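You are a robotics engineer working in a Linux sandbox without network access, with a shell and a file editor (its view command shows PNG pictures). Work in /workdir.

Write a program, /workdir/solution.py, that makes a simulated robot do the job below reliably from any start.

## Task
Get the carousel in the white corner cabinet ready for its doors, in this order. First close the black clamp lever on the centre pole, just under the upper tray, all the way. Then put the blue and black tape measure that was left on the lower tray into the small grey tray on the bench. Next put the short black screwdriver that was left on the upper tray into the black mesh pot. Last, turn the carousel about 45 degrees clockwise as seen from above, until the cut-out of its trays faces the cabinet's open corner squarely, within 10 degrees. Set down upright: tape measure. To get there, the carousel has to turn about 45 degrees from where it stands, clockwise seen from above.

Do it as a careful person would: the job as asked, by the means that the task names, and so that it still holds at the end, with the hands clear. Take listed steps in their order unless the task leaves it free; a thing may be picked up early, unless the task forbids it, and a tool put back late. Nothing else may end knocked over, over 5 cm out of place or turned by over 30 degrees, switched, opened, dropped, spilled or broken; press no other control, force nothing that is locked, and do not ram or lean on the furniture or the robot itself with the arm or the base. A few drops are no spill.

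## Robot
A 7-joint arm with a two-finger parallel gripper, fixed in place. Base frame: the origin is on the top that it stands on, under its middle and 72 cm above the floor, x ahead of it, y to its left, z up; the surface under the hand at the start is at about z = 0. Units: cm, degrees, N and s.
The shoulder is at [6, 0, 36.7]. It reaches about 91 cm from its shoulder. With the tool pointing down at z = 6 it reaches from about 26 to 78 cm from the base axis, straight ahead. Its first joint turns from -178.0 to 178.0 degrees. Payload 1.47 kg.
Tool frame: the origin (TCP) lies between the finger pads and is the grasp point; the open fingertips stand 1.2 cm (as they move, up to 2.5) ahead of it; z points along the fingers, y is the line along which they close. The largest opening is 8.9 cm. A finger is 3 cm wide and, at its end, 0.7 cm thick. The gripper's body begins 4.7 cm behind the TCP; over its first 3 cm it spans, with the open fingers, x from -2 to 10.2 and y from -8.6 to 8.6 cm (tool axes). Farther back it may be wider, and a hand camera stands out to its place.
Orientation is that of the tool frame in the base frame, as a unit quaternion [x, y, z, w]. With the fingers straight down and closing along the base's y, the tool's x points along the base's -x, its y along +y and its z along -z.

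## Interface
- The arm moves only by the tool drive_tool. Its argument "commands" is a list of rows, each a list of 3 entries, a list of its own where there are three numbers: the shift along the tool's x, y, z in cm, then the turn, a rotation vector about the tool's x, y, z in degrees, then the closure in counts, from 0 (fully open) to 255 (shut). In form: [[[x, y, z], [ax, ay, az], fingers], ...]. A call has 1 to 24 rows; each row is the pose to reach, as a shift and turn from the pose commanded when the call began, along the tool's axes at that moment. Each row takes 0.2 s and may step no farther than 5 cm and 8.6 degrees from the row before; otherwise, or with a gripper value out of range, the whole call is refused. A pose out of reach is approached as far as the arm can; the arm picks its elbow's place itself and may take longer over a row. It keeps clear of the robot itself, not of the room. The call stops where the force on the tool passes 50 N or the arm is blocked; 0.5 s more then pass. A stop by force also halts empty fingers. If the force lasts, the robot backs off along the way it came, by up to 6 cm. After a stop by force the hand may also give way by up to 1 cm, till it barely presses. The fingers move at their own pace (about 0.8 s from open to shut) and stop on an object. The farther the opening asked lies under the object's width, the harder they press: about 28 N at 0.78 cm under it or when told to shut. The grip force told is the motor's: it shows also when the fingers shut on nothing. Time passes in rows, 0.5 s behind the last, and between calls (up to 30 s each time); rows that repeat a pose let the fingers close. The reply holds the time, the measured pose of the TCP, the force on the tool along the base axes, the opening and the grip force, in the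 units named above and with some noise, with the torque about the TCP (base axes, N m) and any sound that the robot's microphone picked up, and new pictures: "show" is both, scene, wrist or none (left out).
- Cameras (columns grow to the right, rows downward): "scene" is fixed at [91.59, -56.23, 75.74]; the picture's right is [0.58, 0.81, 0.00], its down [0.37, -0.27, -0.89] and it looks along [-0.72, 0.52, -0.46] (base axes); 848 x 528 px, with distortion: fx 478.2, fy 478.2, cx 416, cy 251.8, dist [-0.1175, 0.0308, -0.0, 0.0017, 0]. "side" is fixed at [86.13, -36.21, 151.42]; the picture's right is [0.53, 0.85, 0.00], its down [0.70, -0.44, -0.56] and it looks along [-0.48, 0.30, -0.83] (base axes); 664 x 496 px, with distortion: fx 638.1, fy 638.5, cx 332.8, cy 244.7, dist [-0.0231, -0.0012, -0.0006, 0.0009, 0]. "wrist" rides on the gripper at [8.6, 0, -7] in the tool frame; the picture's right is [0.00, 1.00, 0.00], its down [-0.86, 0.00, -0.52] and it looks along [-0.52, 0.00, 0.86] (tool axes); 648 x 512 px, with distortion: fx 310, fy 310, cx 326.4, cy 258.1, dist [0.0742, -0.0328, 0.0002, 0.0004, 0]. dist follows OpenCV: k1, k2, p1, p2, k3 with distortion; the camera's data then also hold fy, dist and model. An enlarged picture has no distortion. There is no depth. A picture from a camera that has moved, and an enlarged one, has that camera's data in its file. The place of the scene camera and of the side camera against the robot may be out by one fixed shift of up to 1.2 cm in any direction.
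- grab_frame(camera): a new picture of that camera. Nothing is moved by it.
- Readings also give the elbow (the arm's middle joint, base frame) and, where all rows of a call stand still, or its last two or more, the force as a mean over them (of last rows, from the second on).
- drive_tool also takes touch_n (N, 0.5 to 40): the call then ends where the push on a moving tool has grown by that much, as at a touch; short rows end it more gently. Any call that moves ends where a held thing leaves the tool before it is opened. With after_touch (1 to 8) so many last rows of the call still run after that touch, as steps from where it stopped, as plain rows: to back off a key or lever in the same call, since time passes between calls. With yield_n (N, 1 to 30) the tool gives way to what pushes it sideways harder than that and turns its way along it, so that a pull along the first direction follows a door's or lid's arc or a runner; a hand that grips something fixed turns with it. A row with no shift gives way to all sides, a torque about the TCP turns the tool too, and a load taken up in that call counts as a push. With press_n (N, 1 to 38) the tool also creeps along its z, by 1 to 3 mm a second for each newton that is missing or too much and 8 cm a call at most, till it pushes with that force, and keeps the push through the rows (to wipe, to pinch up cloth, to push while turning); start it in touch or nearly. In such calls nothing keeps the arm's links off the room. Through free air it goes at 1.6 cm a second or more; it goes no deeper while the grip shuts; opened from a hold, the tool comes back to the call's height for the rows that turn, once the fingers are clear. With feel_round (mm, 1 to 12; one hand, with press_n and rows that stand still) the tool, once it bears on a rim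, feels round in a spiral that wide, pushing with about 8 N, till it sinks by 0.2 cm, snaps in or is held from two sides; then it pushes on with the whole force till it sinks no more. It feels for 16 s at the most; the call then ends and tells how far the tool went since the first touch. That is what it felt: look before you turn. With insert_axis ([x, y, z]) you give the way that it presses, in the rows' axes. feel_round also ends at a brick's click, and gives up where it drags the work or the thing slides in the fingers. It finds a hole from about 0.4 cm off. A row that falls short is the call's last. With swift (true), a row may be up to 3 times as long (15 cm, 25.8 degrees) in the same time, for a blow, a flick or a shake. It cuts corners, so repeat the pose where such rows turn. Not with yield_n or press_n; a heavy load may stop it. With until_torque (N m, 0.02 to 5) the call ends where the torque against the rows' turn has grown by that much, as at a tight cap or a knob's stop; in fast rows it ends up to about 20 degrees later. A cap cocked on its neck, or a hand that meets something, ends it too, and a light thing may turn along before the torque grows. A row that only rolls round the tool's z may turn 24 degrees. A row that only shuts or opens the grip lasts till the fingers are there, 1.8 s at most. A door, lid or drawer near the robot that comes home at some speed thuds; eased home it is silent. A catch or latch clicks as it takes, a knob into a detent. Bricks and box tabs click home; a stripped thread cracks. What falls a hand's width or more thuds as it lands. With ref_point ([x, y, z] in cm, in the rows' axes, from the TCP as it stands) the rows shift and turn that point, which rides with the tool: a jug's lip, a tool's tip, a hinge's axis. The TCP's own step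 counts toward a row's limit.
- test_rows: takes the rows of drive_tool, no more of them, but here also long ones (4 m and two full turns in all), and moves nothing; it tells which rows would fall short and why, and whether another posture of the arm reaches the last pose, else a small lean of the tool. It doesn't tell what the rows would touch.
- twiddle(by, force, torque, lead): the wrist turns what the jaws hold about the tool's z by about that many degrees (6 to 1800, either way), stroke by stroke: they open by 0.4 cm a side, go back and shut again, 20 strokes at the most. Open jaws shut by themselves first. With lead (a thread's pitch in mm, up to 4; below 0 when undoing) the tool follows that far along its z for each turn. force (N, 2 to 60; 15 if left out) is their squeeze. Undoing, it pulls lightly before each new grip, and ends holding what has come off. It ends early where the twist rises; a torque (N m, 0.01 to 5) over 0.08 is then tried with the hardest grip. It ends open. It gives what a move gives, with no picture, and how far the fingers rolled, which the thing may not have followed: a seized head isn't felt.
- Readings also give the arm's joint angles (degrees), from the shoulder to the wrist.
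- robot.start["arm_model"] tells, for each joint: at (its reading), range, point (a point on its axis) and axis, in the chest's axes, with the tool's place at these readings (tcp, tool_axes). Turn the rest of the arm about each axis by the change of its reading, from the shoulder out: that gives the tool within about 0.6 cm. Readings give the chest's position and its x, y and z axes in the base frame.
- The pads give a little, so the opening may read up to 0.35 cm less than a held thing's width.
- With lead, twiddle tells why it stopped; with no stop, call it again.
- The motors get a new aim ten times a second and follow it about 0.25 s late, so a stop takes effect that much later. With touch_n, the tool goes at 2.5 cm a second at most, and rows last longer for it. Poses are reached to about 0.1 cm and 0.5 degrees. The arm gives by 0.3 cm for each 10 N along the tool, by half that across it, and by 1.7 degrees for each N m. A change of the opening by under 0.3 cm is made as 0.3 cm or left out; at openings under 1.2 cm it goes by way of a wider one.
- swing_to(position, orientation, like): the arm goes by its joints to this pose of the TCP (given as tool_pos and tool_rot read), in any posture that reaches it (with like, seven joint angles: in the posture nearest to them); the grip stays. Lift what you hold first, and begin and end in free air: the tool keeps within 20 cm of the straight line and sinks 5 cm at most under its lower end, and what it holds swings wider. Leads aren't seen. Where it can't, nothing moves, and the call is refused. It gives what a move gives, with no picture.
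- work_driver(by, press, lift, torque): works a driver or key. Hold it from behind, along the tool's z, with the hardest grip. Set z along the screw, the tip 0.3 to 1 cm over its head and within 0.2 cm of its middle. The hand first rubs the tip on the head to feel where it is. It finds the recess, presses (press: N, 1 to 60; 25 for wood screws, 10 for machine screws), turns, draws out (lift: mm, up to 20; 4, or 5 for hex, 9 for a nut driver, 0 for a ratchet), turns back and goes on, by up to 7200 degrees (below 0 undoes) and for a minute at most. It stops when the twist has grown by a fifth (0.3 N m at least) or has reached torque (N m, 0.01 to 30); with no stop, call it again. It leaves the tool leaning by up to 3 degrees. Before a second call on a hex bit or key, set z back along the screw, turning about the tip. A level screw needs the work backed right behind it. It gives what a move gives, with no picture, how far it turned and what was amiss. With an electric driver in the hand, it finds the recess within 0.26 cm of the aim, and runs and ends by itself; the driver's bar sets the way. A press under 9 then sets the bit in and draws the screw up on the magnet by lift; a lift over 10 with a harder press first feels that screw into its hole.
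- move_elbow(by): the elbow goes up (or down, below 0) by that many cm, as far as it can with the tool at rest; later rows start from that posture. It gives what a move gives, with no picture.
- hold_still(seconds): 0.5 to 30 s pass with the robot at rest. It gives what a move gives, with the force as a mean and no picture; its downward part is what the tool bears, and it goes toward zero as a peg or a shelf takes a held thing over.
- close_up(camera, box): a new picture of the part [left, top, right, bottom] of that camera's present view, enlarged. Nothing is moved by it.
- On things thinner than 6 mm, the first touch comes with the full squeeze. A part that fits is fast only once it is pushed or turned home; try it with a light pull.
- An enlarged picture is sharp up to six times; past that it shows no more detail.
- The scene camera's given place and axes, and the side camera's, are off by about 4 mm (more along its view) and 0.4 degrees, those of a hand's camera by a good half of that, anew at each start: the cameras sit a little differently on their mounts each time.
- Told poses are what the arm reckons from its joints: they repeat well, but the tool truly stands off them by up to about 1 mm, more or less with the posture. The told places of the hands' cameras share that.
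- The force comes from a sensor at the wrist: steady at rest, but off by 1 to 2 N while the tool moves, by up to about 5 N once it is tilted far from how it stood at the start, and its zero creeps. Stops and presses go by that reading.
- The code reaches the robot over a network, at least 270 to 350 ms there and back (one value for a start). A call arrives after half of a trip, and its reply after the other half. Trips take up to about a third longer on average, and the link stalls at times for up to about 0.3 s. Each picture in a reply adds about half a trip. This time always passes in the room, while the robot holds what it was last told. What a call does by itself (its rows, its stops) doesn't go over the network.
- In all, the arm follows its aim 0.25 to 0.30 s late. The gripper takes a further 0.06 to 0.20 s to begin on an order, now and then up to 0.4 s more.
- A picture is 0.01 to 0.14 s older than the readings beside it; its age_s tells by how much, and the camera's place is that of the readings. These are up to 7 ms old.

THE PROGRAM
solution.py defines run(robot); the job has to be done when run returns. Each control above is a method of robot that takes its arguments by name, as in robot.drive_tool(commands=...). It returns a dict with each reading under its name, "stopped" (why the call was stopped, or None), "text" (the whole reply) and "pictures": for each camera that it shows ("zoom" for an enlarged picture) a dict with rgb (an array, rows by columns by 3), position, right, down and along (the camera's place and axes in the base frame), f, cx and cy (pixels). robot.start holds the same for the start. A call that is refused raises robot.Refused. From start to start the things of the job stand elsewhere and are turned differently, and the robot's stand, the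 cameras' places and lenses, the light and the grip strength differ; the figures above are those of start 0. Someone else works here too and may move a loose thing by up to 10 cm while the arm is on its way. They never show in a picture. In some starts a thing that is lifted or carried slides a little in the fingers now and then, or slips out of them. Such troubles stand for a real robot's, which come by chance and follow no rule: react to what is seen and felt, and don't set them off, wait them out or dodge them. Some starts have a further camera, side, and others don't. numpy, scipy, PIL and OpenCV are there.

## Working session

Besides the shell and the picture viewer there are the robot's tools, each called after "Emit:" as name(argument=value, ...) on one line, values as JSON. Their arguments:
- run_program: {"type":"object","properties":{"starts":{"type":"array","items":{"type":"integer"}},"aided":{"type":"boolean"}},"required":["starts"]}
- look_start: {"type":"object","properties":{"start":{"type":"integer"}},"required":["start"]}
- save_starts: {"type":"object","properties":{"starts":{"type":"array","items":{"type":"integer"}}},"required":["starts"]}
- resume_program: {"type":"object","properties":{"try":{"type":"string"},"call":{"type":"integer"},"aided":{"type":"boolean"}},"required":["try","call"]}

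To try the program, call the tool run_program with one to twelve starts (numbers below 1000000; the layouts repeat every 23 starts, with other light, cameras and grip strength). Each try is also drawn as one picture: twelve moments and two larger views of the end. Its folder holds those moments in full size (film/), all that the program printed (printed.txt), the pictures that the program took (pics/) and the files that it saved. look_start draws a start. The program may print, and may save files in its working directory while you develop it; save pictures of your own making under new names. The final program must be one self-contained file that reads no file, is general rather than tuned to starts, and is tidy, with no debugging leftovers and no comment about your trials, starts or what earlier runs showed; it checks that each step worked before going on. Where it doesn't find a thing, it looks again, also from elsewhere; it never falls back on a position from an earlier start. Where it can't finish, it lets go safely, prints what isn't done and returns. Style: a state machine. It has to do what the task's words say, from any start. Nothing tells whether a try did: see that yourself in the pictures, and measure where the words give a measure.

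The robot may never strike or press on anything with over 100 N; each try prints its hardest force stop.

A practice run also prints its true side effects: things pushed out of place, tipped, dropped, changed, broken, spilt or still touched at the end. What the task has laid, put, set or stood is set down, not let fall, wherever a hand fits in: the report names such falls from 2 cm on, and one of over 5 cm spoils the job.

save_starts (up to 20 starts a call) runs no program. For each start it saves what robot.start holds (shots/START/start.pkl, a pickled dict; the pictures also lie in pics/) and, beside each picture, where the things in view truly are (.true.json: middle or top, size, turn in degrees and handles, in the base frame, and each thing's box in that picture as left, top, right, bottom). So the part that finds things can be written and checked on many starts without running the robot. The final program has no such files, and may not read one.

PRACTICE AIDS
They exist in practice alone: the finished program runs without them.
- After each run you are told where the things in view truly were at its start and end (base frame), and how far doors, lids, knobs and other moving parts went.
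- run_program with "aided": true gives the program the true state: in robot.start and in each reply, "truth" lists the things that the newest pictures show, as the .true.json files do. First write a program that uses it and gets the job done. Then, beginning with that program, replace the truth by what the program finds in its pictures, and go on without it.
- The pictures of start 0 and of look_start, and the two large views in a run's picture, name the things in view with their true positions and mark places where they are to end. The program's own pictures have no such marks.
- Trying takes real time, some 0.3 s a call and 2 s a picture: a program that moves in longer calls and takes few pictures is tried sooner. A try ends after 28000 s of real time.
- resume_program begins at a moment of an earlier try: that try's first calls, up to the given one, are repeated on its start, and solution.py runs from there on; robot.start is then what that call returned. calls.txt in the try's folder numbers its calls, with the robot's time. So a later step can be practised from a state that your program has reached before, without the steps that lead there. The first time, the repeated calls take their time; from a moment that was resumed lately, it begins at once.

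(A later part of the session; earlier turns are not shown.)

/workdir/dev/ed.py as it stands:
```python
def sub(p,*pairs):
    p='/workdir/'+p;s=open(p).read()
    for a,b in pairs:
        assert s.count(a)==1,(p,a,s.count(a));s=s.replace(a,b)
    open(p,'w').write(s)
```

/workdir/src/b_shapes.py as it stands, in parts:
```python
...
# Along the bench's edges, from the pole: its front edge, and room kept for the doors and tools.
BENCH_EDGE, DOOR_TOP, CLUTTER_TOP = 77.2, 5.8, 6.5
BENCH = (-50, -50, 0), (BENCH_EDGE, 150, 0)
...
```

```bash
cd /workdir && cat src/g_eyes.py src/h_job.py
```

```text
# ---------------------------------------------------------------- looking

# A place to look from and a point to look at, in the cabinet frame, and the surface that is seen there.
Outlook = namedtuple("Outlook", "eye target level")
OUTLOOKS = [Outlook(np.array(eye), np.array([*target, level + 2]), level) for eye, target, level in (
    ((42, 0, 72), (18, -4), UPPER_TRAY), ((44, -10, 64), (16, -12), UPPER_TRAY), ((40, 12, 60), (4, -14), UPPER_TRAY),
    ((50, 4, 33), (22, -6), LOWER_TRAY), ((52, 12, 27), (16, -10), LOWER_TRAY), ((46, -10, 32), (10, -8), LOWER_TRAY),
    ((93, 8, 48), (94, 2), 0.0), ((100, 26, 45), (112, 26), 0.0), ((56, 8, 45), (56, 0), 0.0),
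    ((70, 36, 45), (66, 44), 0.0), ((92, -14, 45), (78, -22), 0.0))]


class Eyes:
    """Takes pictures and keeps the room up to date with what they show."""

    SURE = {"tape": 0.52, "driver": 0.66, "pot": 0.42, "bin": 0.68}
    HOME = {"tape": LOWER_TRAY, "driver": UPPER_TRAY, "pot": 0.0, "bin": 0.0}

    def __init__(self, hand):
        self.hand, self.robot, self.room = hand, hand.robot, hand.planner.room
        self.ribs, self.standpoint, self.seen, self.turn_seen = RibFit(), (None, None), [], False

    def view(self, picture, hide_load=True):
        view = View(picture, self.ribs.mount)
        view.hide(self.hand.balls(hide_load))
        return view

    def look(self, hide_load=True):
        return self.view(self.robot.grab_frame(camera="wrist")["pictures"]["wrist"], hide_load)

    def zoom(self, view, point, radius):
        """An enlarged picture of a ball round a point; the view itself if that is out of it."""
        if not view.shows(point):
            return view
        size = np.array(view.gray.shape[::-1])
        half = np.clip(view.f * radius / view.depth(point) / size[1], 1 / 12, 0.5) * size
        middle = np.clip(view.project(point), half, size - half)
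        box = [int(v) for v in (*(middle - half), *(middle + half))]
        return self.view(self.robot.close_up(camera="wrist", box=box)["pictures"]["zoom"])

    def look_from(self, outlook):
        """A picture from an outlook. One of a tray also tells where the pole is and how the carousel stands."""
        if self.standpoint[0] is not outlook or self.standpoint[1] is not self.hand.reply:
            eyes = outlook.eye + np.array([(0, 0, 0), (2, 4, 0), (0, -4, -2), (-2, 4, -1), (5, 0, -3)])
            self.hand.aim_camera(*(to_base(self.room.cabinet, p) for p in (eyes, outlook.target)))
            self.standpoint = outlook, self.hand.reply
        view = self.look()
        self.seen = [*self.seen[-5:], view]
        self.turn_seen = outlook.level > 0 and self.study_tray(view, outlook.level)
        return view

    def look_at(self, target, rises=(85, 65, 45, 30), sides=range(0, 360, 30), far=35):
        """A picture of a point, from the first rise at which the way is free; if it can be, from a new side."""
        eyes = np.array([target + far * rot(Z, side) @ rot(Y, -rise) @ X for rise in rises for side in sides])
        free = self.room.distance(np.linspace(eyes, target, 20)[:-4], list(SOLIDS)).min(0) > 1.2
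        new = unit(eyes - target) @ unit((self.hand.pose @ self.hand.camera)[:3, 3] - target) < 0.96
        self.hand.aim_camera(np.vstack([eyes[free & new], eyes[free & ~new]]), target)
        return self.look()

    def glance(self, place):
        """A picture from an outlook or of a point; None if the camera cannot get there."""
        try:
            return self.look_from(place) if isinstance(place, Outlook) else self.look_at(place)
        except Slipped:
            raise
        except Setback:
            return None

    def study_tray(self, view, level):
        """Fit the carousel to the ribs of a tray. Returns whether its turn could be measured."""
        room = self.room
        carousel = shifted(room.carousel, rib_shift(view, room.carousel, level) if self.ribs.count < 2 else 0)
        pole = self.ribs.add(view, carousel, level)
        if pole is None:
            return False
        room.cabinet = frame(pole, room.cabinet[:3, :3])
        turn = rib_turn(view, room.cabinet, level)
        room.turn = room.turn if turn is None else turn
        return turn is not None

    def locate_cabinet(self):
        """Place the cabinet roughly by its edges in all cameras, and then closely by the upper tray's ribs."""
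        wrist = self.look()
        fixed = [View(self.robot.grab_frame(camera=camera)["pictures"][camera])
                 for camera in self.robot.start["pictures"] if camera != "wrist"]
        self.ribs = RibFit()
        self.room.cabinet, self.room.turn = guess_cabinet([wrist, *fixed]), TURN_TO_MAKE
        self.study_tray(wrist, UPPER_TRAY)
        self.measure_turn()
        self.look_from(OUTLOOKS[1])
        self.square_up()

    def square_up(self):
        """Turn the cabinet about its pole until its edges lie on those in the hand's latest pictures."""
        for view in self.seen:
            view.pose = view.told @ self.ribs.mount
        x, y, yaw = *self.room.cabinet[:2, 3], bearing(self.room.cabinet[:3, 0])
        turns = span(2.5, 0.1)
        fit = edge_support([EdgeMap(view, 1) for view in self.seen], np.array([(x, y, yaw + t) for t in turns]), 1.0)
        best = turns[fit.argmax()]
        self.room.cabinet, self.room.turn = flat_frame(x, y, yaw + best), self.room.turn - best

    def measure_turn(self):
        for outlook in OUTLOOKS[:6]:
            self.look_from(outlook)
            if self.turn_seen:
                return self.room.turn
        raise Setback("the carousel's cut-out was not seen")

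    def measure_lever(self):
        for outlook in OUTLOOKS[3:6]:
            view = self.look_from(outlook)
            middle = to_base(self.room.carousel, lever_points(LEVER_SPINE[2], LEVER_TRAVEL / 2))
            opening = lever_opening(self.zoom(view, middle, 9), self.room.carousel)
            if opening is not None:
                self.room.lever_opening = opening
                return opening
        raise Setback("the lever was not seen")

    def sightings(self, name, view, levels, near, within):
        """Search a picture for a thing and check the best places in enlarged ones: poses, and how sure they are."""
        for rough in Finder(name, view).search(self.room, levels, near, within)[:2]:
            middle = rough[:3, 3] + 4.5 * Z * (name == "pot")
            finder = Finder(name, self.zoom(view, middle, LOOKS[name].size + 1))
            fits = finder.search(self.room, [self.room.level_under(rough[:3, 3])], rough[:3, 3], 3)
            pose = max(map(finder.refine, [rough, *fits[:2]]), key=finder.score)
            yield pose, finder.score(pose) - self.SURE[name]

    def spot(self, name, view, levels, near, within):
        """The thing's pose if a picture shows it for sure, else None."""
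        for pose, surety in self.sightings(name, view, levels, near, within):
            if surety > 0:
                self.room.things[name] = pose
                return pose
        return None

    def places_to_look(self, name):
        """Where the thing was last, or where the task says it is, and then more places."""
        last, home = self.room.things.get(name), self.HOME[name]
        places = [outlook for outlook in OUTLOOKS if outlook.level == home]
        if last is None:
            return places
        at = to_local(self.room.cabinet, last[:3, 3])
        others = sorted(OUTLOOKS, key=lambda outlook: np.linalg.norm(outlook.target - at))
        if self.room.level_under(last[:3, 3]) == home and np.linalg.norm(places[0].target - at) < 22:
            return [places[0], last[:3, 3], *places[1:], *(outlook for outlook in others if outlook.level < home)]
        return [last[:3, 3], *(outlook for outlook in others if outlook.level <= max(home, at[2]))]

    def find(self, name):
        """Look for a thing. What is doubtful, or not where it belongs, gets a second look from another side."""
        home, dismissed = self.HOME[name], []
        levels = [level for level in LEVELS if level <= home + 1] if name in self.room.things else [home]
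        for view in filter(None, map(self.glance, self.places_to_look(name))):
            doubtful = []
            for pose, surety in self.sightings(name, view, levels, view.eye + 30 * view.pose[:3, 2], 55):
                if surety > 0.05 and self.room.level_under(pose[:3, 3]) == home:
                    self.room.things[name] = pose
                    return pose
                if surety > -0.15 and all(np.linalg.norm(pose[:3, 3] - p) > 4 for p in dismissed + doubtful):
                    doubtful.append(pose[:3, 3])
            for point in doubtful:
                view = self.glance(point)
                if view is not None and self.spot(name, view, levels, point, 10) is not None:
                    return self.room.things[name]
            dismissed += doubtful
        raise Lost(f"the {name} was not found")

    def confirm(self, name):
        """Look at a thing from where the hand is. Returns its pose, or None if it is not seen near its last place."""
        view, last = self.look(), self.room.things[name]
        finder = Finder(name, view)
        pose = finder.refine(last, (0.5, 0.3, 0.15))
        if alike(pose, last) and finder.score(pose) > self.SURE[name] - 0.05:
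            self.room.things[name] = pose
            return pose
        return self.spot(name, view, [self.room.level_under(last[:3, 3])], last[:3, 3], 14)

    def peek(self, name):
        """Confirm a thing that the held one may hide, moving the hand a little to see it."""
        here, last = self.hand.pose, self.room.things[name]
        moves = grid((0, 5, 10), range(0, 360, 45), span(36, 12), span(30, 15))
        poses = np.array([shifted(here @ frame(0 * Z, rot(Y, nod) @ rot(X, tilt)), far * (heading(around) + 0.3 * Z))
                          for far, around, nod, tilt in moves])
        sight = Finder(name, self.look()).shares_in_sight(here @ np.linalg.inv(poses) @ last)
        steep = unit((poses @ self.hand.camera)[:, :3, 3] - last[:3, 3])[:, 2]
        worth = np.minimum(sight, 0.95) + 0.5 * steep - np.abs(moves) @ [0.005, 0, 0.002, 0.002]
        self.hand.drive_to_any(poses[np.argsort(-worth)[:60]])
        return self.confirm(name)

    def changed_grasp(self, name, grasp):
        """The tool's pose on the held thing if that has clearly slid or turned between the pads, else None."""
        finder, tool = Finder(name, self.look(hide_load=False), blue_weight=1.0), self.hand.pose
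        pads, held = tool @ frame(PADS * Z, np.column_stack([Z, X, Y])), tool @ np.linalg.inv(grasp)
        loosest = max(SOLIDS[name](to_base(grasp, PADS * Z)), 0) + 0.6

        def slides(pose, far, step, turn, turn_step):
            poses = moved_in_plane(pose, grid(span(far, step), span(far, step), span(turn, turn_step)), pads)
            return poses[SOLIDS[name](np.linalg.inv(poses)[:, :3] @ pads[:, 3]) < loosest]

        unchanged = finder.scores(slides(held, 0.6, 0.3, 6, 3), 0.2).max()
        poses = slides(held, 3.5, 0.5, 110, 10)
        poses = np.vstack([slides(p, 0.3, 0.15, 6, 3) for p in poses[np.argsort(-finder.scores(poses, 0.3))[:10]]])
        scores = finder.scores(poses, 0.2)
        return np.linalg.inv(poses[scores.argmax()]) @ tool if scores.max() > max(0.5, unchanged + 0.2) else None

    def tape_is_in_bin(self):
        """Whether the tape measure stands upright in the grey tray. Its flat sides tell that best."""
        for rises in ((62, 72, 82), (52, 66, 80)):
            middle, flat_side = self.room.things["bin"][:3, 3], bearing(self.room.things["tape"][:3, 1])
            view = self.look_at(middle + 3 * Z, rises, flat_side + np.array([0, 180, 35, 215, -35, 145]), 28)
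            bin_pose = self.spot("bin", view, [0.0], middle, 14)
            pose = None if bin_pose is None else self.spot("tape", view, [0.0], bin_pose[:3, 3], 16)
            upright = pose is not None and pose[2, 2] > 0.9
            if upright and (np.abs(to_local(bin_pose, pose[:3, 3])[:2]) < BIN_HALF - 1).all():
                return True
        return False

    def driver_is_in_pot(self):
        """Whether the screwdriver's handle shows, from above, inside the standing pot."""
        for rises in ((86, 76), (70, 80)):
            view = self.look_at(self.room.things["pot"][:3, 3] + 5 * Z, rises, far=28)
            pot = self.spot("pot", view, [0.0], self.room.things["pot"][:3, 3], 14)
            if pot is not None:
                poses = pot @ leaning_drivers()
                scores = Finder("handle", self.zoom(view, pot[:3, 3] + 5 * Z, 8)).scores(poses, 0.3)
                if scores.max() > 0.34:
                    self.room.things["driver"] = poses[scores.argmax()]
                    return True
        return False


# ---------------------------------------------------------------- the job

class Job:
    """The state machine. Each state is a method that returns the next state, and is tried again after a setback."""

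    TRIES = 8
    WORDS = {"lever": "closing the clamp lever", "tape": "putting the tape measure into the grey tray",
             "driver": "putting the screwdriver into the pot", "turn": "turning the carousel square"}

    def __init__(self, robot):
        self.room = Room()
        self.planner = Planner(Arm(robot.start), self.room)
        self.hand = Hand(robot, self.planner)
        self.eyes = Eyes(self.hand)
        self.strategist = Strategist(self.planner)
        self.to_do, self.visits = list(self.WORDS), Counter()
        self.grasp, self.stages, self.doubted, self.failed_grasps = None, None, None, []

    @property
    def step(self):
        return self.to_do[0]

    def run(self):
        state = self.survey
        try:
            while state and self.visits[state.__name__] < self.TRIES:
                self.visits[state.__name__] += 1
                print(f"{self.step}: {state.__name__}")
                try:
                    state = state()
                except Setback as setback:
                    print("  setback:", setback)
                    if isinstance(setback, Slipped):
                        state = self.recover
                    elif isinstance(setback, Lost) and state == self.pick:
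                        state = self.check_placed
        finally:
            if self.to_do:
                self.give_up()
            else:
                print("The job is done.")

    def finish_step(self):
        self.to_do.pop(0)
        self.visits.clear()
        self.failed_grasps.clear()
        return {"tape": self.pick, "driver": self.pick, "turn": self.check_turn}[self.step] if self.to_do else None

    def survey(self):
        self.eyes.locate_cabinet()
        return self.find_things

    def find_things(self):
        for name in ("driver", "pot", "bin", "tape"):
            if name not in self.room.things:
                self.eyes.find(name)
        self.eyes.square_up()
        return self.check_lever

    def check_lever(self):
        return self.finish_step() if self.eyes.measure_lever() < 9 else self.close_lever

    def close_lever(self):
        hand = self.hand
        hand.set_opening(0)
        courses = np.array([lever_course(self.room.carousel, side, pitch)
                            for side in (100, 95, 90, 85, 80, 70, 65, 60, 55) for pitch in range(-24, 5, 4)])
        room = np.minimum(self.planner.hand_clearance(courses[:, 0], 0),
                          self.planner.hand_clearance(courses, 0, None, ["lever", "hub"]).min(1))
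        good = np.nonzero(room > 0.5)[0]
        ways = self.planner.ranked(courses[good], np.minimum(room[good], 1.5), hand.q, 0)
        if not ways:
            raise Setback("the lever is out of reach")
        course = courses[good[ways[hand.go([first for _, first, _ in ways[:2]])][0]]]
        inward = unit((self.room.cabinet[:3, 3] - course[-1, :3, 3]) * [1, 1, 0])
        firmness = min(self.visits["close_lever"] - 1, 3)
        hand.drive([*course[1:], shifted(course[-1], 0.5 * firmness * inward)], step=0.5, touch_n=8 + 7 * firmness)
        self.room.lever_opening = 0.0
        hand.drive([shifted(course[-1], -4 * inward)])
        return self.check_lever

    def pick(self):
        name, hand = self.step, self.hand
        planned = self.eyes.find(name)
        grasp, first, self.stages = self.strategist.transfer(name, hand.q, self.failed_grasps)
        hand.set_opening(self.strategist.gape(grasp))
        hand.go([first])
        shift = self.confirmed(name, planned, self.eyes.confirm(name))[:3, 3] - planned[:3, 3]
        courses = [pick_course(shifted(planned, share * shift), grasp) for share in (1, 0.5, 0)]
        course = next((c for c in courses if hand.has_room([hand.pose, *c[:4]], 0.05, [name])), courses[-1])
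        self.failed_grasps.append(grasp)
        stopped = hand.drive(course[:4], touch_n=7)
        if stopped and hand.short_of(course[3]) > 0.8:
            hand.drive(course[:1])
            raise Setback("the hand met something on its way in")
        hand.set_opening(0)
        if abs(hand.opening - grasp.width) > min(0.7, 0.8 * grasp.width):
            hand.set_opening(self.strategist.gape(grasp))
            hand.drive(course[:1])
            raise Setback(f"the fingers did not close on the {name} as expected")
        self.hold(self.failed_grasps.pop())
        del self.room.things[name]
        hand.drive(course[-1:], step=0.8)
        return self.place

    def hold(self, grasp):
        self.grasp, self.hand.load = grasp, carried(self.step, grasp.tool)

    def check_hold(self):
        tool = self.eyes.changed_grasp(self.step, self.grasp.tool)
        if tool is not None:
            self.hold(self.grasp._replace(tool=tool))
            raise Setback(f"the {self.step} has slid between the fingers")

    def confirmed(self, name, planned, seen):
        """The pose to work with after a last look. One that shows nothing is overruled by a second finding."""
        if seen is None and self.doubted is not None and alike(self.doubted, planned):
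            return planned
        self.doubted = planned if seen is None else None
        if seen is None or not alike(seen, planned):
            raise Setback(f"the {name} is not where it was")
        return seen

    def place(self):
        name, hand, receptacle = self.step, self.hand, RECEPTACLE[self.step]
        if self.stages:
            goal = self.carry(self.stages, True)
            self.check_hold()
            self.set_down(goal)
            return self.pick
        planned = self.room.things[receptacle] if self.doubted is None else self.eyes.find(receptacle)
        goal = self.carry(self.strategist.goals(name), False)
        hover = hand.pose
        pose = self.confirmed(receptacle, planned, self.eyes.peek(receptacle))
        self.check_hold()
        hand.drive([hover])
        self.set_down(pose @ np.linalg.inv(planned) @ goal)
        return self.check_placed

    def carry(self, goals, staged):
        """Take the held thing to a place above one of the goals. Returns the tool pose that sets it down."""
        ways = self.strategist.places(self.step, goals, self.grasp, self.hand.q, staged)
        if not ways:
            if self.visits["place"] > 2:
                self.stages = self.strategist.stages(self.step, self.hand.pose[:3, 3], self.hand.q)
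            raise Setback(f"no way was found to set the {self.step} down")
        return ways[self.hand.go([first for _, first in ways])][0]

    def set_down(self, goal):
        """Lower the held thing until it touches, or hangs as deep in the pot as the fingers allow, and let go."""
        name, hand = self.step, self.hand
        above = frame([*goal[:2, 3], hand.pose[2, 3]], goal[:3, :3])
        hangs = name == "driver" and not self.stages
        hand.drive([above])
        if not hand.drive([shifted(goal, 1.5 * Z)], step=0.5, touch_n=3.5):
            hand.drive([shifted(goal, -1.0 * Z * (not hangs))], step=0.15, touch_n=2.5)
        if hand.pose[2, 3] - goal[2, 3] > 2.2 and self.visits["place"] < self.TRIES - 3:
            hand.drive([above])
            raise Setback(f"the {name} met something on its way down")
        held, hand.load = hand.opening, None
        self.room.things[name] = hand.pose @ np.linalg.inv(self.grasp.tool)
        hand.set_opening(max(held, self.grasp.width) + RELEASE_GAP[name])
        if hangs:
            self.leave_pot(held)
        hand.drive([backed_off(hand.pose, 1.0 * (name == "tape")), above], step=1.0)

    def leave_pot(self, held):
        """Draw the fingers out, narrowing them if the pot's weight comes along."""
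        hand = self.hand
        down = hand.pose
        for narrower in (0.2, 0.8, 1.5):
            rest = hand.weigh()
            hand.drive([shifted(down, 1.5 * Z)], step=0.3)
            if hand.weigh() - rest < 0.7:
                return
            hand.drive([down], step=0.3, touch_n=3)
            hand.set_opening(held - narrower)

    def recover(self):
        """After a slip: the thing has come down somewhere near the place under the hand."""
        tcp = self.hand.pose[:3, 3]
        self.room.things[self.step] = frame([*tcp[:2], self.room.level_under(tcp) + 2])
        near = np.linalg.norm((self.room.things[RECEPTACLE[self.step]][:3, 3] - tcp)[:2]) < 12
        return self.check_placed if near else self.pick

    def check_placed(self):
        placed = self.eyes.tape_is_in_bin() if self.step == "tape" else self.eyes.driver_is_in_pot()
        return self.finish_step() if placed else self.pick

    def check_turn(self):
        return self.finish_step() if abs(self.eyes.measure_turn()) < 4 else self.turn_carousel

    def turn_carousel(self):
        hand, turn = self.hand, self.room.turn
        courses = np.array([turning_course(self.room.cabinet, turn, -0.7 * np.sign(turn), radius, flip, lean)
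                            for radius in (29, 26, 32, 23) for flip in (1, -1) for lean in (0, 15, 30)])
        hand.set_opening(4.0)
        room = self.planner.hand_clearance(courses[:, [0, -1]], 4.0).min(1)
        good = np.nonzero(room > 1)[0]
        ways = self.planner.ranked(courses[good], -0.2 * (good // 6 + good % 3), hand.q, 4.0)
        if not ways:
            raise Setback("the carousel's rail is out of reach")
        course = courses[good[ways[hand.go([first for _, first, _ in ways[:5]])][0]]]
        if hand.drive(course[1:3], touch_n=6):
            hand.drive(course[:1])
            return self.check_turn
        hand.set_opening(1.3)
        if not hand.drive(course[3:-4], step=0.6, touch_n=25):
            hand.drive(course[-4:-2], step=0.2, touch_n=15)
        self.room.turn = 0.0
        hand.set_opening(4.0)
        hand.drive([shifted(hand.pose, 7 * Z)])
        return self.check_turn

    def give_up(self):
        """Set down what is held, if need be straight under the hand, and tell what is left."""
        hand = self.hand
        try:
            if hand.load is not None:
                self.stages = self.strategist.stages(self.step, hand.pose[:3, 3], hand.q)
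                self.set_down(self.carry(self.stages, True))
        except Setback:
            if hand.load is not None:
                hand.load, above = None, hand.pose
                hand.drive([shifted(above, -above[2, 3] * Z)], step=0.5, touch_n=4)
                hand.set_opening(hand.opening + 1.5)
                hand.drive([above])
        print("Not done:", "; ".join(self.WORDS[step] for step in self.to_do))


def run(robot):
    Job(robot).run()
```

```bash
cd /workdir && cat src/[a-h]*.py > solution.py && cp -r src dev/src_029 && ls shots | head -80 && ls shots/0 shots/0/pics 2>/dev/null; cat dev/lib.py; python3 - <<'E'
import json,glob
f=sorted(glob.glob('/workdir/shots/0/**/*.true.json',recursive=True))
print(f)
d=json.load(open(f[0]))
print(json.dumps(d)[:4000])
E
```

```text
0
1
10
1012
1013
1014
1015
1016
1017
1018
1019
1020
1021
1022
1023
1024
1025
1026
1027
1028
1029
1030
1031
1032
1033
1034
1035
1036
1037
1038
1039
1040
1041
1042
1043
1044
1045
1046
1047
1048
1049
1050
1051
11
12
13
14
15
16
17
18
19
2
20
21
22
3
4
5
6
7
8
9
shots/0:
pics
start.pkl

shots/0/pics:
000_scene.json
000_scene.png
000_scene.true.json
000_side.json
000_side.png
000_side.true.json
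000_wrist.json
000_wrist.png
000_wrist.true.json
import sys,time,glob,pickle;sys.path.insert(0,'/workdir')
import u
exec(''.join(open(f).read() for f in sorted(glob.glob('/workdir/src/[a-z]*.py')))+open('/workdir/dev/dbg.py').read())
def setup(n):
    class R:start=u.start(n)
    R.start['truth']=list(u.truth(n).values());room=Room();T=truth_room(R,room);truth_things(T,room);arm=Arm(R.start);return room,arm,Planner(arm,room),np.array(R.start['joint angles'])
def logpose(e): return frame(e['pos'],Rotation.from_quat(e['rot']).as_matrix())
HE={0:[-0.05,-0.05,0.47,0.03,-0.06,0.18],7:[0.17,-0.1,-0.52,0.12,0.3,-0.1]}
def calpic(s,i,M=None):
    L=pickle.load(open(f'/workdir/runs/006_start{s}/log.pkl','rb'));p=dict(L[i]['pic']);x=HE[s]
    cam=View(p).pose
    if L[i]['cam']=='zoom':
        j=i
        while L[j]['cam']=='zoom': j-=1
        base=View(L[j]['pic']).pose
    else: base=cam
    P=base@frame(x[:3],Rotation.from_rotvec(x[3:],degrees=True).as_matrix())@np.linalg.inv(base)@cam
    if M is not None: P=np.linalg.inv(M)@P
    p.update(position=P[:3,3],right=P[:3,0],down=P[:3,1],along=P[:3,2]);return p
['/workdir/shots/0/pics/000_scene.true.json', '/workdir/shots/0/pics/000_side.true.json', '/workdir/shots/0/pics/000_wrist.true.json']
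{"time_s": 0.0, "things": [{"name": "tray clamp lever", "centre": [14.2, 63.0, 30.8], "handles": [[11.7, 60.8, 27.7]], "moves": "turns", "axis": [-0.67, 0.74, 0.0], "pivot": [15.7, 64.4, 34.6], "now": 70.0, "shut_open": [0.0, 70.0], "box": [574, 180, 600, 196]}, {"name": "tape measure", "centre": [20.8, 35.5, 12.7], "size": [7.2, 3.2, 6.7], "yaw": 128.0, "tilt": 1, "foot_top_z": [9.4, 16.1], "box": [531, 257, 548, 289]}, {"name": "grey fittings tray", "top": [27.4, -26.9, 0.3], "size": [9.4, 13.4], "yaw": -54.0}, {"name": "stubby screwdriver", "centre": [13.5, 45.8, 42.6], "size": [9.5, 3.6, 3.3], "yaw": -141.0, "tilt": 0, "foot_top_z": [40.9, 44.2], "handles": [[15.5, 47.4, 42.5]], "box": [539, 146, 576, 160]}, {"name": "pen pot", "centre": [9.9, -18.9, 4.9], "size": [8.0, 8.0, 9.8], "yaw": 19.0, "tilt": 0, "foot_top_z": [0.0, 9.8], "box": [324, 322, 362, 376]}, {"name": "carousel", "centre": [18.8, 71.3, 16.2], "handles": [[29.0, 41.3, 13.7], [49.2, 61.5, 13.7]], "moves": "turns", "axis": [0.0, 0.0, 1.0], "pivot": [21.2, 69.3, 3.0], "now": 45.0, "shut_open": [0.0, 360.0], "box": [480, -15, 682, 303]}, {"name": "upper left door holder", "centre": [24.1, 48.3, 82.1], "moves": "turns", "axis": [0.0, 0.0, 1.0], "pivot": [22.2, 47.1, 82.1], "now": 18.0, "shut_open": [0.0, 19.0], "box": [602, -18, 650, -1]}]}
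```

```bash
cd /workdir && cat dev/g8.py dev/g13.py dev/x21.py; ls dev | tail -60; grep -l "square_up\|guess_cabinet" dev/*.py
```

```text
import os
from lib import *
from multiprocessing import Pool
cv2.setNumThreads(1)
def one(a):
    n,name=a
    room,arm,pl,q0=setup(n);room.lever_opening=0;S=Strategist(pl);t0=time.time()
    if name=='driver': room.things['tape']=room.things['bin']@frame(3.65*Z)
    P=room.things[name];c=np.linalg.inv(room.cabinet)@P;o='%2d %s (%.0f %.0f) yaw %4.0f '%(n,name,c[0,3],c[1,3],bearing(c[:3,0]))
    for k in range(3):
        try: g,first,st=S.transfer(name,q0,[])
        except Setback as e: o+=' FAIL';break
        T=pick_course(room.things[name],g)[3];room_=pl.hand_clearance(np.array(pick_course(room.things[name],g)[:4]),S.gape(g)).min()
        last=arm.reach(pick_course(room.things[name],g)[-1],first)[0][0]
        P=room.things.pop(name);w=S.places(name,st or S.goals(name),g,last,bool(st));goal=w[0][0]@np.linalg.inv(g.tool)
        o+='| w%.0f tw%d lean %.0f cam%+d gap %.1f -> tool %.0f '%(g.width,g.twist,np.degrees(np.arccos(-T[2,2])),np.sign(T[2,0]),room_,np.degrees(np.arccos(-w[0][0][2,2])))
        if not st:
            o+='gap %.2f tip %.1f'%(pl.hand_clearance(w[0][0],g.width+RELEASE_GAP[name]),to_base(goal,4.8*X)[2]);break
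        o+='STAGED';room.things[name]=goal
    return o+' %.1fs'%(time.time()-t0)
if __name__=='__main__':
    for r in Pool(2).imap(one,[(n,k) for k in sys.argv[1:] for n in eval(os.environ.get("N","range(23)"))]): print(r,flush=True)
import os
from lib import *
from multiprocessing import Pool
cv2.setNumThreads(1)
PATHS=pickle.load(open('paths.pkl','rb'))
def case(seed,name,mode):
    R=np.random.default_rng(seed)
    while 1:
        n,*p=PATHS[name][R.integers(len(PATHS[name]))];n=int(n);p=np.array(p)
        room,arm,pl,q0=setup(n);room.lever_opening=0
        if name=='driver': room.things['tape']=room.things['bin']@frame(3.65*Z)
        del room.things[name]
        for _ in range(5):
            at=p+R.normal(0,3 if name=='tape' else 8,3)*[1,1,0];lev=room.level_under(at)
            if mode!='any' and lev!=float(mode): continue
            st=TAPE_STANCES[R.choice(5,p=[.3,.28,.28,.07,.07])]
            rest=DRIVER_REST if name=='driver' else frame(st[1]*Z,st[0])
            P=flat_frame(*at[:2],R.uniform(0,360),lev)@rest
            if not room.has_surface(lev,P[:3,3]) or room.over_bench(P[:3,3])<3: continue
            b=LOAD_BALLS[name];pts=to_base(P,b[:,:3])
            if lev in(LOWER_TRAY,UPPER_TRAY): gap=(-outside_rail(to_local(room.carousel,pts))-b[:,3]).min()
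            else: gap=(room.distance(pts*[1,1,0]+(lev+3)*Z)-np.minimum(b[:,3],2.9)).min()
            if gap>0: room.things[name]=P;return n,room,arm,pl,q0,lev,gap
def one(a):
    seed,name,mode=a;n,room,arm,pl,q0,lev,gap=case(*a);S=Strategist(pl);t0=time.time()
    P=room.things[name];c=np.linalg.inv(room.cabinet)@P;o='%3d L%2d %s z%.0f up %s (%.0f %.0f) yaw %4.0f gap %.1f '%(seed,n,name,lev,np.round(P[2,:3]).astype(int),c[0,3],c[1,3],bearing(c[:3,0]),gap)
    for k in range(3):
        try: g,first,st=S.transfer(name,q0,[])
        except Setback as e: o+=' FAIL';break
        T=pick_course(room.things[name],g)[3]
        last=arm.reach(pick_course(room.things[name],g)[-1],first)[0][0]
        P=room.things.pop(name);w=S.places(name,st or S.goals(name),g,last,bool(st))
        if not w: o+=' NOPLACE';break
        goal=w[0][0]@np.linalg.inv(g.tool)
        o+='| w%.1f g%.1f t%d s%d lean %.0f '%(g.width,g.gap,g.twist,g.standoff,np.degrees(np.arccos(-T[2,2])))
        if not st: break
        o+='STAGE %.0f '%goal[2,3];room.things[name]=goal
    return o+' %.0fs'%(time.time()-t0)
if __name__=='__main__':
    res=list(Pool(2).imap(one,[(s,sys.argv[1],sys.argv[2]) for s in eval(sys.argv[3])]))
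    for r in res:
        if 'FAIL' in r or 'NOPL' in r or len(sys.argv)>4 or r.count('STAGE')>1: print(r)
    print(Counter(' '.join(w for w in r.split() if w[0]=='w' or w in('FAIL','NOPLACE') or w[0]=='z') for r in res), max(float(r.split()[-1][:-1]) for r in res))
from lib import *
np.set_printoptions(precision=1,suppress=True,linewidth=200)
room,arm,pl,q=setup(107%23);room.turn=49.3;room.lever_opening=0;del room.things['driver'];S=Strategist(pl)
P=room.things['tape']=flat_frame(25.7,38.7,76,9.4)@frame(1.8*Z,TAPE_STANCES[int(sys.argv[1])][0]);up=P[2,:3]
for closing,w in((X,7.0),(Z,6.7)):
  for roll in(-24,-12,0,12,24):
    G=[];A=[]
    for angle,sign,tw,h in itertools.product(span(75,7.5),(1,-1),(-12,0,12),(-0.2,0.7)):
        R=rot(np.cross(closing,up),roll);al=R@rot(closing,angle)@-up
        G.append(Grasp(tool_frame(h*up-PADS*al,al,sign*R@closing),w,0,tw,False,4.5));A.append((angle,sign,tw,h))
    C=np.array([pick_course(P,g) for g in G]);A=np.array(A)
    r=np.minimum(pl.hand_clearance(C[:,:4],8.89).min(1),pl.hand_clearance(C[:,3:],w,None,['tape']).min(1));good=np.nonzero(r>.1)[0]
    if not len(good): print(w,roll,'no hand');continue
    idx=np.repeat(good,24);qq,ok=pl.postures(C[idx,0],q)
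    f,l,rm=pl.ease(qq[ok],C[idx[ok]],8.89,None);k=np.argsort(-rm)[:3]
    print(w,roll,len(good),[(round(rm[i],1),round(r[idx[ok][i]],2),A[idx[ok][i]].tolist(),np.round(C[idx[ok][i],3,:3,2]@room.cabinet[:3,:3],1).tolist()) for i in k[:2]])
v12.py
v13.py
v14.py
v15.py
v16.py
v17.py
v18.py
v19.py
v2.py
v20.py
v21.py
v22.py
v23.py
v24.py
v25.py
v26.py
v27.py
v28.py
v29.py
v3.py
v4.py
v5.py
v6.py
v7.py
v8.py
v9.py
w1.py
w10.py
w2.py
w3.py
w4.py
w5.py
w6.py
w7.py
w8.py
w9.py
x1.py
x10.npy
x10.py
x11.py
x12.py
x13.py
x14.py
x15.py
x16.py
x17.py
x18.py
x19.py
x2.py
x20.py
x21.py
x3.npy
x3.py
x4.py
x5.py
x6.py
x7.py
x8.npy
x8.py
x9.py
dev/run.py
dev/rundrop.py
dev/v9.py
```

```bash
cd /workdir && cat dev/v9.py; cat dev/run.py; cat dev/dbg.py; ls runs | tail -40
```

```text
from lib import *
from multiprocessing import Pool
cv2.setNumThreads(1)
S=list(range(23))+list(range(1012,1052))
def one(s):
    st=u.start(s);M=u.cab(s);o=[]
    for cams in (('scene','wrist'),('scene','wrist','side')):
        t=time.time();V=[View(st['pictures'][c]) for c in cams];V[1].hide(np.column_stack([to_base(logpose(dict(pos=st['tool_pos'],rot=st['tool_rot'])),finger_balls(8.89)[:,:3]),finger_balls(8.89)[:,3]+.5]))
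        C=guess_cabinet(V);d,r=offset(M,C);o+=[*d[:2],r[2],time.time()-t]
    return o
if __name__=='__main__':
    R=np.array(Pool(2).map(one,S));print(np.abs(R).max(0),R.std(0),R.mean(0))
    for s,r in zip(S,R):
        if np.abs(r[[0,1,2,4,5,6]]).max()>1.4: print(s,r)
def _report(eyes,name,pose):
    T={t['name']:t for t in eyes.robot.log[-1]['truth'] or []}
    if pose is None: print('    spot',name,None);return
    o=''
    if NAMES[name] in T:
        t=T[NAMES[name]];TP=truth_pose(t,name);o='err %s yaw %.1f tilt %s'%(np.round((pose[:3,3]-TP[:3,3]),2),wrap(bearing(pose[:3,0])-bearing(TP[:3,0]),180 if name=='bin' else 360),t.get('tilt'))
    print('    spot',name,np.round(pose[:3,3],1),'%.0f'%bearing(pose[:3,0]),'score %.2f'%Finder(name,eyes.view(eyes.robot.log[-1]['pic'])).score(pose),o)
def _wrap(cls,n,after):
    f=getattr(cls,n)
    def g(s,*a,**k):
        if hasattr(s,'robot') and n not in('study_tray','square_up','spot'): s.robot.tag=n+' '+' '.join(x for x in a if isinstance(x,str))
        t=time.process_time();r=f(s,*a,**k);after(s,r,time.process_time()-t,*a);return r
    setattr(cls,n,g)
def _cab(s):
    room=s.room;o='    cab %s yaw %.2f turn %.2f mount %s'%(np.round(room.cabinet[:2,3],2),bearing(room.cabinet[:3,0]),room.turn,np.round(s.ribs.error,2))
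    T={t['name']:t for t in s.robot.log[-1]['truth'] or []}
    if 'carousel' in T: o+=' true %s %.1f'%(T['carousel']['pivot'][:2],T['carousel']['now'])
    print(o)
_wrap(Eyes,'find',lambda s,r,t,n:_report(s,n,r))
_wrap(Eyes,'confirm',lambda s,r,t,n:_report(s,n,r))
_wrap(Eyes,'study_tray',lambda s,r,t,*a:(print('    study',r),_cab(s)))
_wrap(Eyes,'square_up',lambda s,r,t:_cab(s))
_wrap(Eyes,'measure_lever',lambda s,r,t:print('    lever',r))
_wrap(Eyes,'tape_is_in_bin',lambda s,r,t:(print('    in bin',r),_report(s,'tape',s.room.things['tape'])))
_wrap(Eyes,'driver_is_in_pot',lambda s,r,t:print('    in pot',r))
_wrap(Strategist,'transfer',lambda s,r,t,n,q,f:print('    grasp w',r[0].width,'twist',r[0].twist,'flat',r[0].flat,'lean %.0f'%np.degrees(np.arccos(-(s.room.things[n]@r[0].tool)[2,2])),'cam',np.sign((s.room.things[n]@r[0].tool)[2,0]),'staged',bool(r[2]),'%.1fs'%t))
def _inhand(job,r,t,*a):
    T={t['name']:t for t in job.hand.robot.log[-1]['truth'] or []}
def _peek(s,r,t,n):
    T={t['name']:t for t in s.robot.log[-1]['truth'] or []};k=NAMES['tape' if n=='bin' else 'driver']
    if k in T and JOB: 
        d=to_local(s.hand.pose,T[k]['centre'])-np.linalg.inv(JOB[0].grasp.tool)[:3,3]
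        print('    inhand',np.round(d,2),'!!! slid' if np.linalg.norm(d)>0.6 else '')
_wrap(Eyes,'peek',_peek)
_wrap(Eyes,'changed_grasp',lambda s,r,t,n,g:print('    changed',None if r is None else np.round(np.hstack(offset(g,r)),1)))
JOB=[]
def run(robot):
    robot=Tap(robot)
    import io,sys,contextlib,traceback
    buf=io.StringIO()
    try:
        with contextlib.redirect_stdout(buf):
            try: JOB[:]=[Job(robot)];JOB[0].run()
            except Exception: print('CRASH',traceback.format_exc())
    finally:
        robot.save();open('full.txt','w').write(buf.getvalue())
        for l in buf.getvalue().split('\n'):
            if any(k in l for k in ('setback','!!!','Not done','job is done','REFUSED','Error','CRASH')): print(l[:150])

import pickle,time
def truth_room(robot,room):
    T={t['name']:t for t in robot.start['truth']}
    C=T['carousel'];P=np.array(C['pivot'][:2]);h=np.array(C['handles'])[:,:2].mean(0)-P
    room.cabinet=flat_frame(P[0],P[1],round((bearing(h)-C['now'])/45)*45);room.turn=C['now']
    return T
class Tap:
    """logs every call"""
    def __init__(s,robot,verbose=True): s.r=robot;s.start=robot.start;s.Refused=robot.Refused;s.log=[];s.moves=[];s.verbose=verbose;s.tag='';s.n=0;s.hard=None;s.last=robot.start
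    def __getattr__(s,n):
        f=getattr(s.r,n)
        def g(**k):
            s.n+=1
            try: r=f(**k)
            except s.Refused as e: print('  #%d REFUSED'%s.n,n,e); raise
            if s.verbose:
                if n=='swing_to': s.say('  #%d swing'%s.n,r['t'],np.round(k['like']).astype(int).tolist(),'dev %.1f'%np.abs(np.array(r['joint angles'])-k['like']).max(),r['tool_pos'],r['grip_width'],r['contact_force'],r['stopped'] or '',[l for l in r['text'].split('\n') if 'hear' in l] or '')
                elif n in('drive_tool','hold_still'): s.say('  #%d'%s.n,n[:5],r['t'],len(k.get('commands',[])),r['tool_pos'],'F',r['contact_force'],'w',r['grip_width'],r['grasp_force'],(r['stopped'] or '')[:60],[l for l in r['text'].split('\n') if 'sound' in l or 'hear' in l] or '')
            h=r.get('hardest press of base, trunk or arm so far')
            if h and h!=s.hard: s.hard=h;print('  !!! HARD PRESS',h)
            if 'tool_pos' in r: s.moves.append((s.n,n,k,{a:b for a,b in r.items() if a not in('pictures','truth')}))
            for c,p in r.get('pictures',{}).items():
                s.log.append(dict(tag=s.tag,cam=c,n=s.n,pic=p,truth=r.get('truth'),q=s.last['joint angles'],pos=s.last['tool_pos'],rot=s.last['tool_rot'],w=s.last['grip_width']) if hasattr(s,'last') else dict(tag=s.tag,cam=c,n=s.n,pic=p,truth=r.get('truth')))
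            if 'tool_pos' in r: s.last=r
            return r
        return g
    def say(s,*a): print(*a)
    def save(s): pickle.dump(s.log,open('log.pkl','wb'));pickle.dump(s.moves,open('moves.pkl','wb'))
NAMES={'tape':'tape measure','driver':'stubby screwdriver','pot':'pen pot','bin':'grey fittings tray'}
def truth_pose(t,n):
    if n=='bin': return flat_frame(*t['top'][:2],t['yaw'])
    if n=='pot': return flat_frame(*t['centre'][:2],0)
    if n=='driver': return flat_frame(*t['centre'][:2],t['yaw'],t['centre'][2]-1.7)@DRIVER_REST
    return flat_frame(*t['centre'][:2],t['yaw'],t['centre'][2])
def truth_things(T,room):
    for n,k in NAMES.items():
        if k in T: room.things[n]=truth_pose(T[k],n)
026_start12
026_start18
026_start20
026_start3
026_start76
026_start77
026_start78
026_start8
027_start79
027_start80
027_start81
027_start82
027_start83
027_start84
027_start85
027_start86
027_start87
027_start88
028_start100
028_start89
028_start90
028_start91
028_start92
028_start93
028_start94
028_start95
028_start96
028_start97
028_start98
028_start99
029_start101
029_start102
029_start103
029_start104
029_start105
029_start106
029_start107
029_start108
029_start109
029_start110
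```

```bash
cd /workdir/dev && export OMP_NUM_THREADS=1 && time python3 v9.py && cd .. && python3 - <<'E'
import sys;sys.path.insert(0,'dev')
from ed import sub
sub('src/b_shapes.py',("BENCH_EDGE, DOOR_TOP, CLUTTER_TOP = 77.2, 5.8, 6.5","BENCH_EDGE, DOOR_TOP, CLUTTER_TOP = 77.2, 6.4, 6.5"))
E
cd dev && time python3 v9.py
```

```text
[2.3  2.48 1.34 2.16 1.96 2.03 1.01 3.29] [0.75 0.93 0.49 0.14 0.68 0.74 0.35 0.22] [ 0.1  -0.32  0.25  1.86  0.05 -0.25  0.2   2.75]
4 [ 2.3  -2.2   1.33  1.7   1.96 -1.69  1.01  2.52]
6 [-1.86 -0.03 -0.32  1.69  0.14  0.15  0.34  2.53]
16 [-1.45 -0.63 -0.    1.74 -1.63 -0.55 -0.34  2.59]
17 [ 0.87 -2.31  1.    1.78  0.53 -1.3   0.67  2.67]
19 [ 0.14 -1.84  0.67  1.84 -0.19 -1.18  0.34  2.81]
22 [ 1.29 -2.02  1.34  1.88 -1.37 -1.36  0.01  2.95]
1019 [ 0.72 -1.48  1.01  1.85  0.54 -1.36  0.65  2.73]
1029 [ 0.87 -2.48  1.34  1.99  0.54 -1.98  1.    3.29]
1034 [-1.53 -0.36 -0.66  1.79  0.29  0.14 -0.    2.57]
1037 [-1.18 -0.86  0.01  1.89 -1.52 -1.03 -0.    2.86]
1040 [ 0.29 -1.88  0.67  1.89  0.13 -2.03  0.67  2.87]
1041 [ 1.46 -1.35  1.    1.98  1.15 -1.03  0.68  3.  ]
1042 [-0.14  0.36 -0.    1.96 -1.47 -0.98 -0.    2.98]
1048 [ 0.46 -1.7   0.67  1.94  0.46 -1.7   0.67  2.79]
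1049 [-0.74  1.62 -0.67  1.88 -0.28  1.56 -0.33  2.84]
1051 [ 1.71 -1.48  1.    1.96  1.54 -0.98  0.67  2.99]
[2.8  2.63 1.66 2.1  1.71 1.97 1.   3.09] [0.72 0.92 0.53 0.08 0.6  0.78 0.36 0.12] [ 0.22 -0.26  0.16  1.89  0.15 -0.22  0.13  2.8 ]
4 [ 2.8  -2.19  1.33  1.74  1.62 -1.68  1.    2.68]
5 [ 1.47 -1.04  0.67  1.87  1.29 -1.04  0.67  2.9 ]
6 [-1.5  -0.12 -0.01  1.96  0.    0.21  0.33  2.92]
16 [-1.13 -0.64 -0.    1.93 -1.46 -0.55 -0.34  3.01]
17 [ 1.2  -2.63  1.66  1.94  0.71 -1.81  0.67  2.95]
19 [-0.04 -1.85  0.34  1.73 -0.04 -1.19  0.34  2.78]
22 [ 0.96 -1.87  1.    1.79 -1.04 -1.51 -0.    2.56]
1012 [ 0.34  1.55 -0.67  1.74  0.95  0.79 -0.    2.69]
1029 [ 0.53 -2.32  0.33  1.82  0.53 -1.97  1.    2.7 ]
1040 [ 1.81 -2.02  1.33  2.02 -0.04 -1.88  0.34  3.02]
1041 [ 1.46 -1.35  1.    1.89  1.3  -1.21  0.67  2.9 ]
1048 [ 0.47 -1.83  0.34  1.89  0.35 -1.46  0.32  2.84]
1049 [-0.59  1.73 -1.    1.96 -0.28  1.56 -0.33  2.91]
1051 [ 1.71 -1.15  0.67  1.98  1.71 -1.15  0.67  2.84]
real	2m28.189s
user	4m38.468s
sys	0m7.112s

real	2m30.374s
user	4m42.526s
sys	0m7.229s
```

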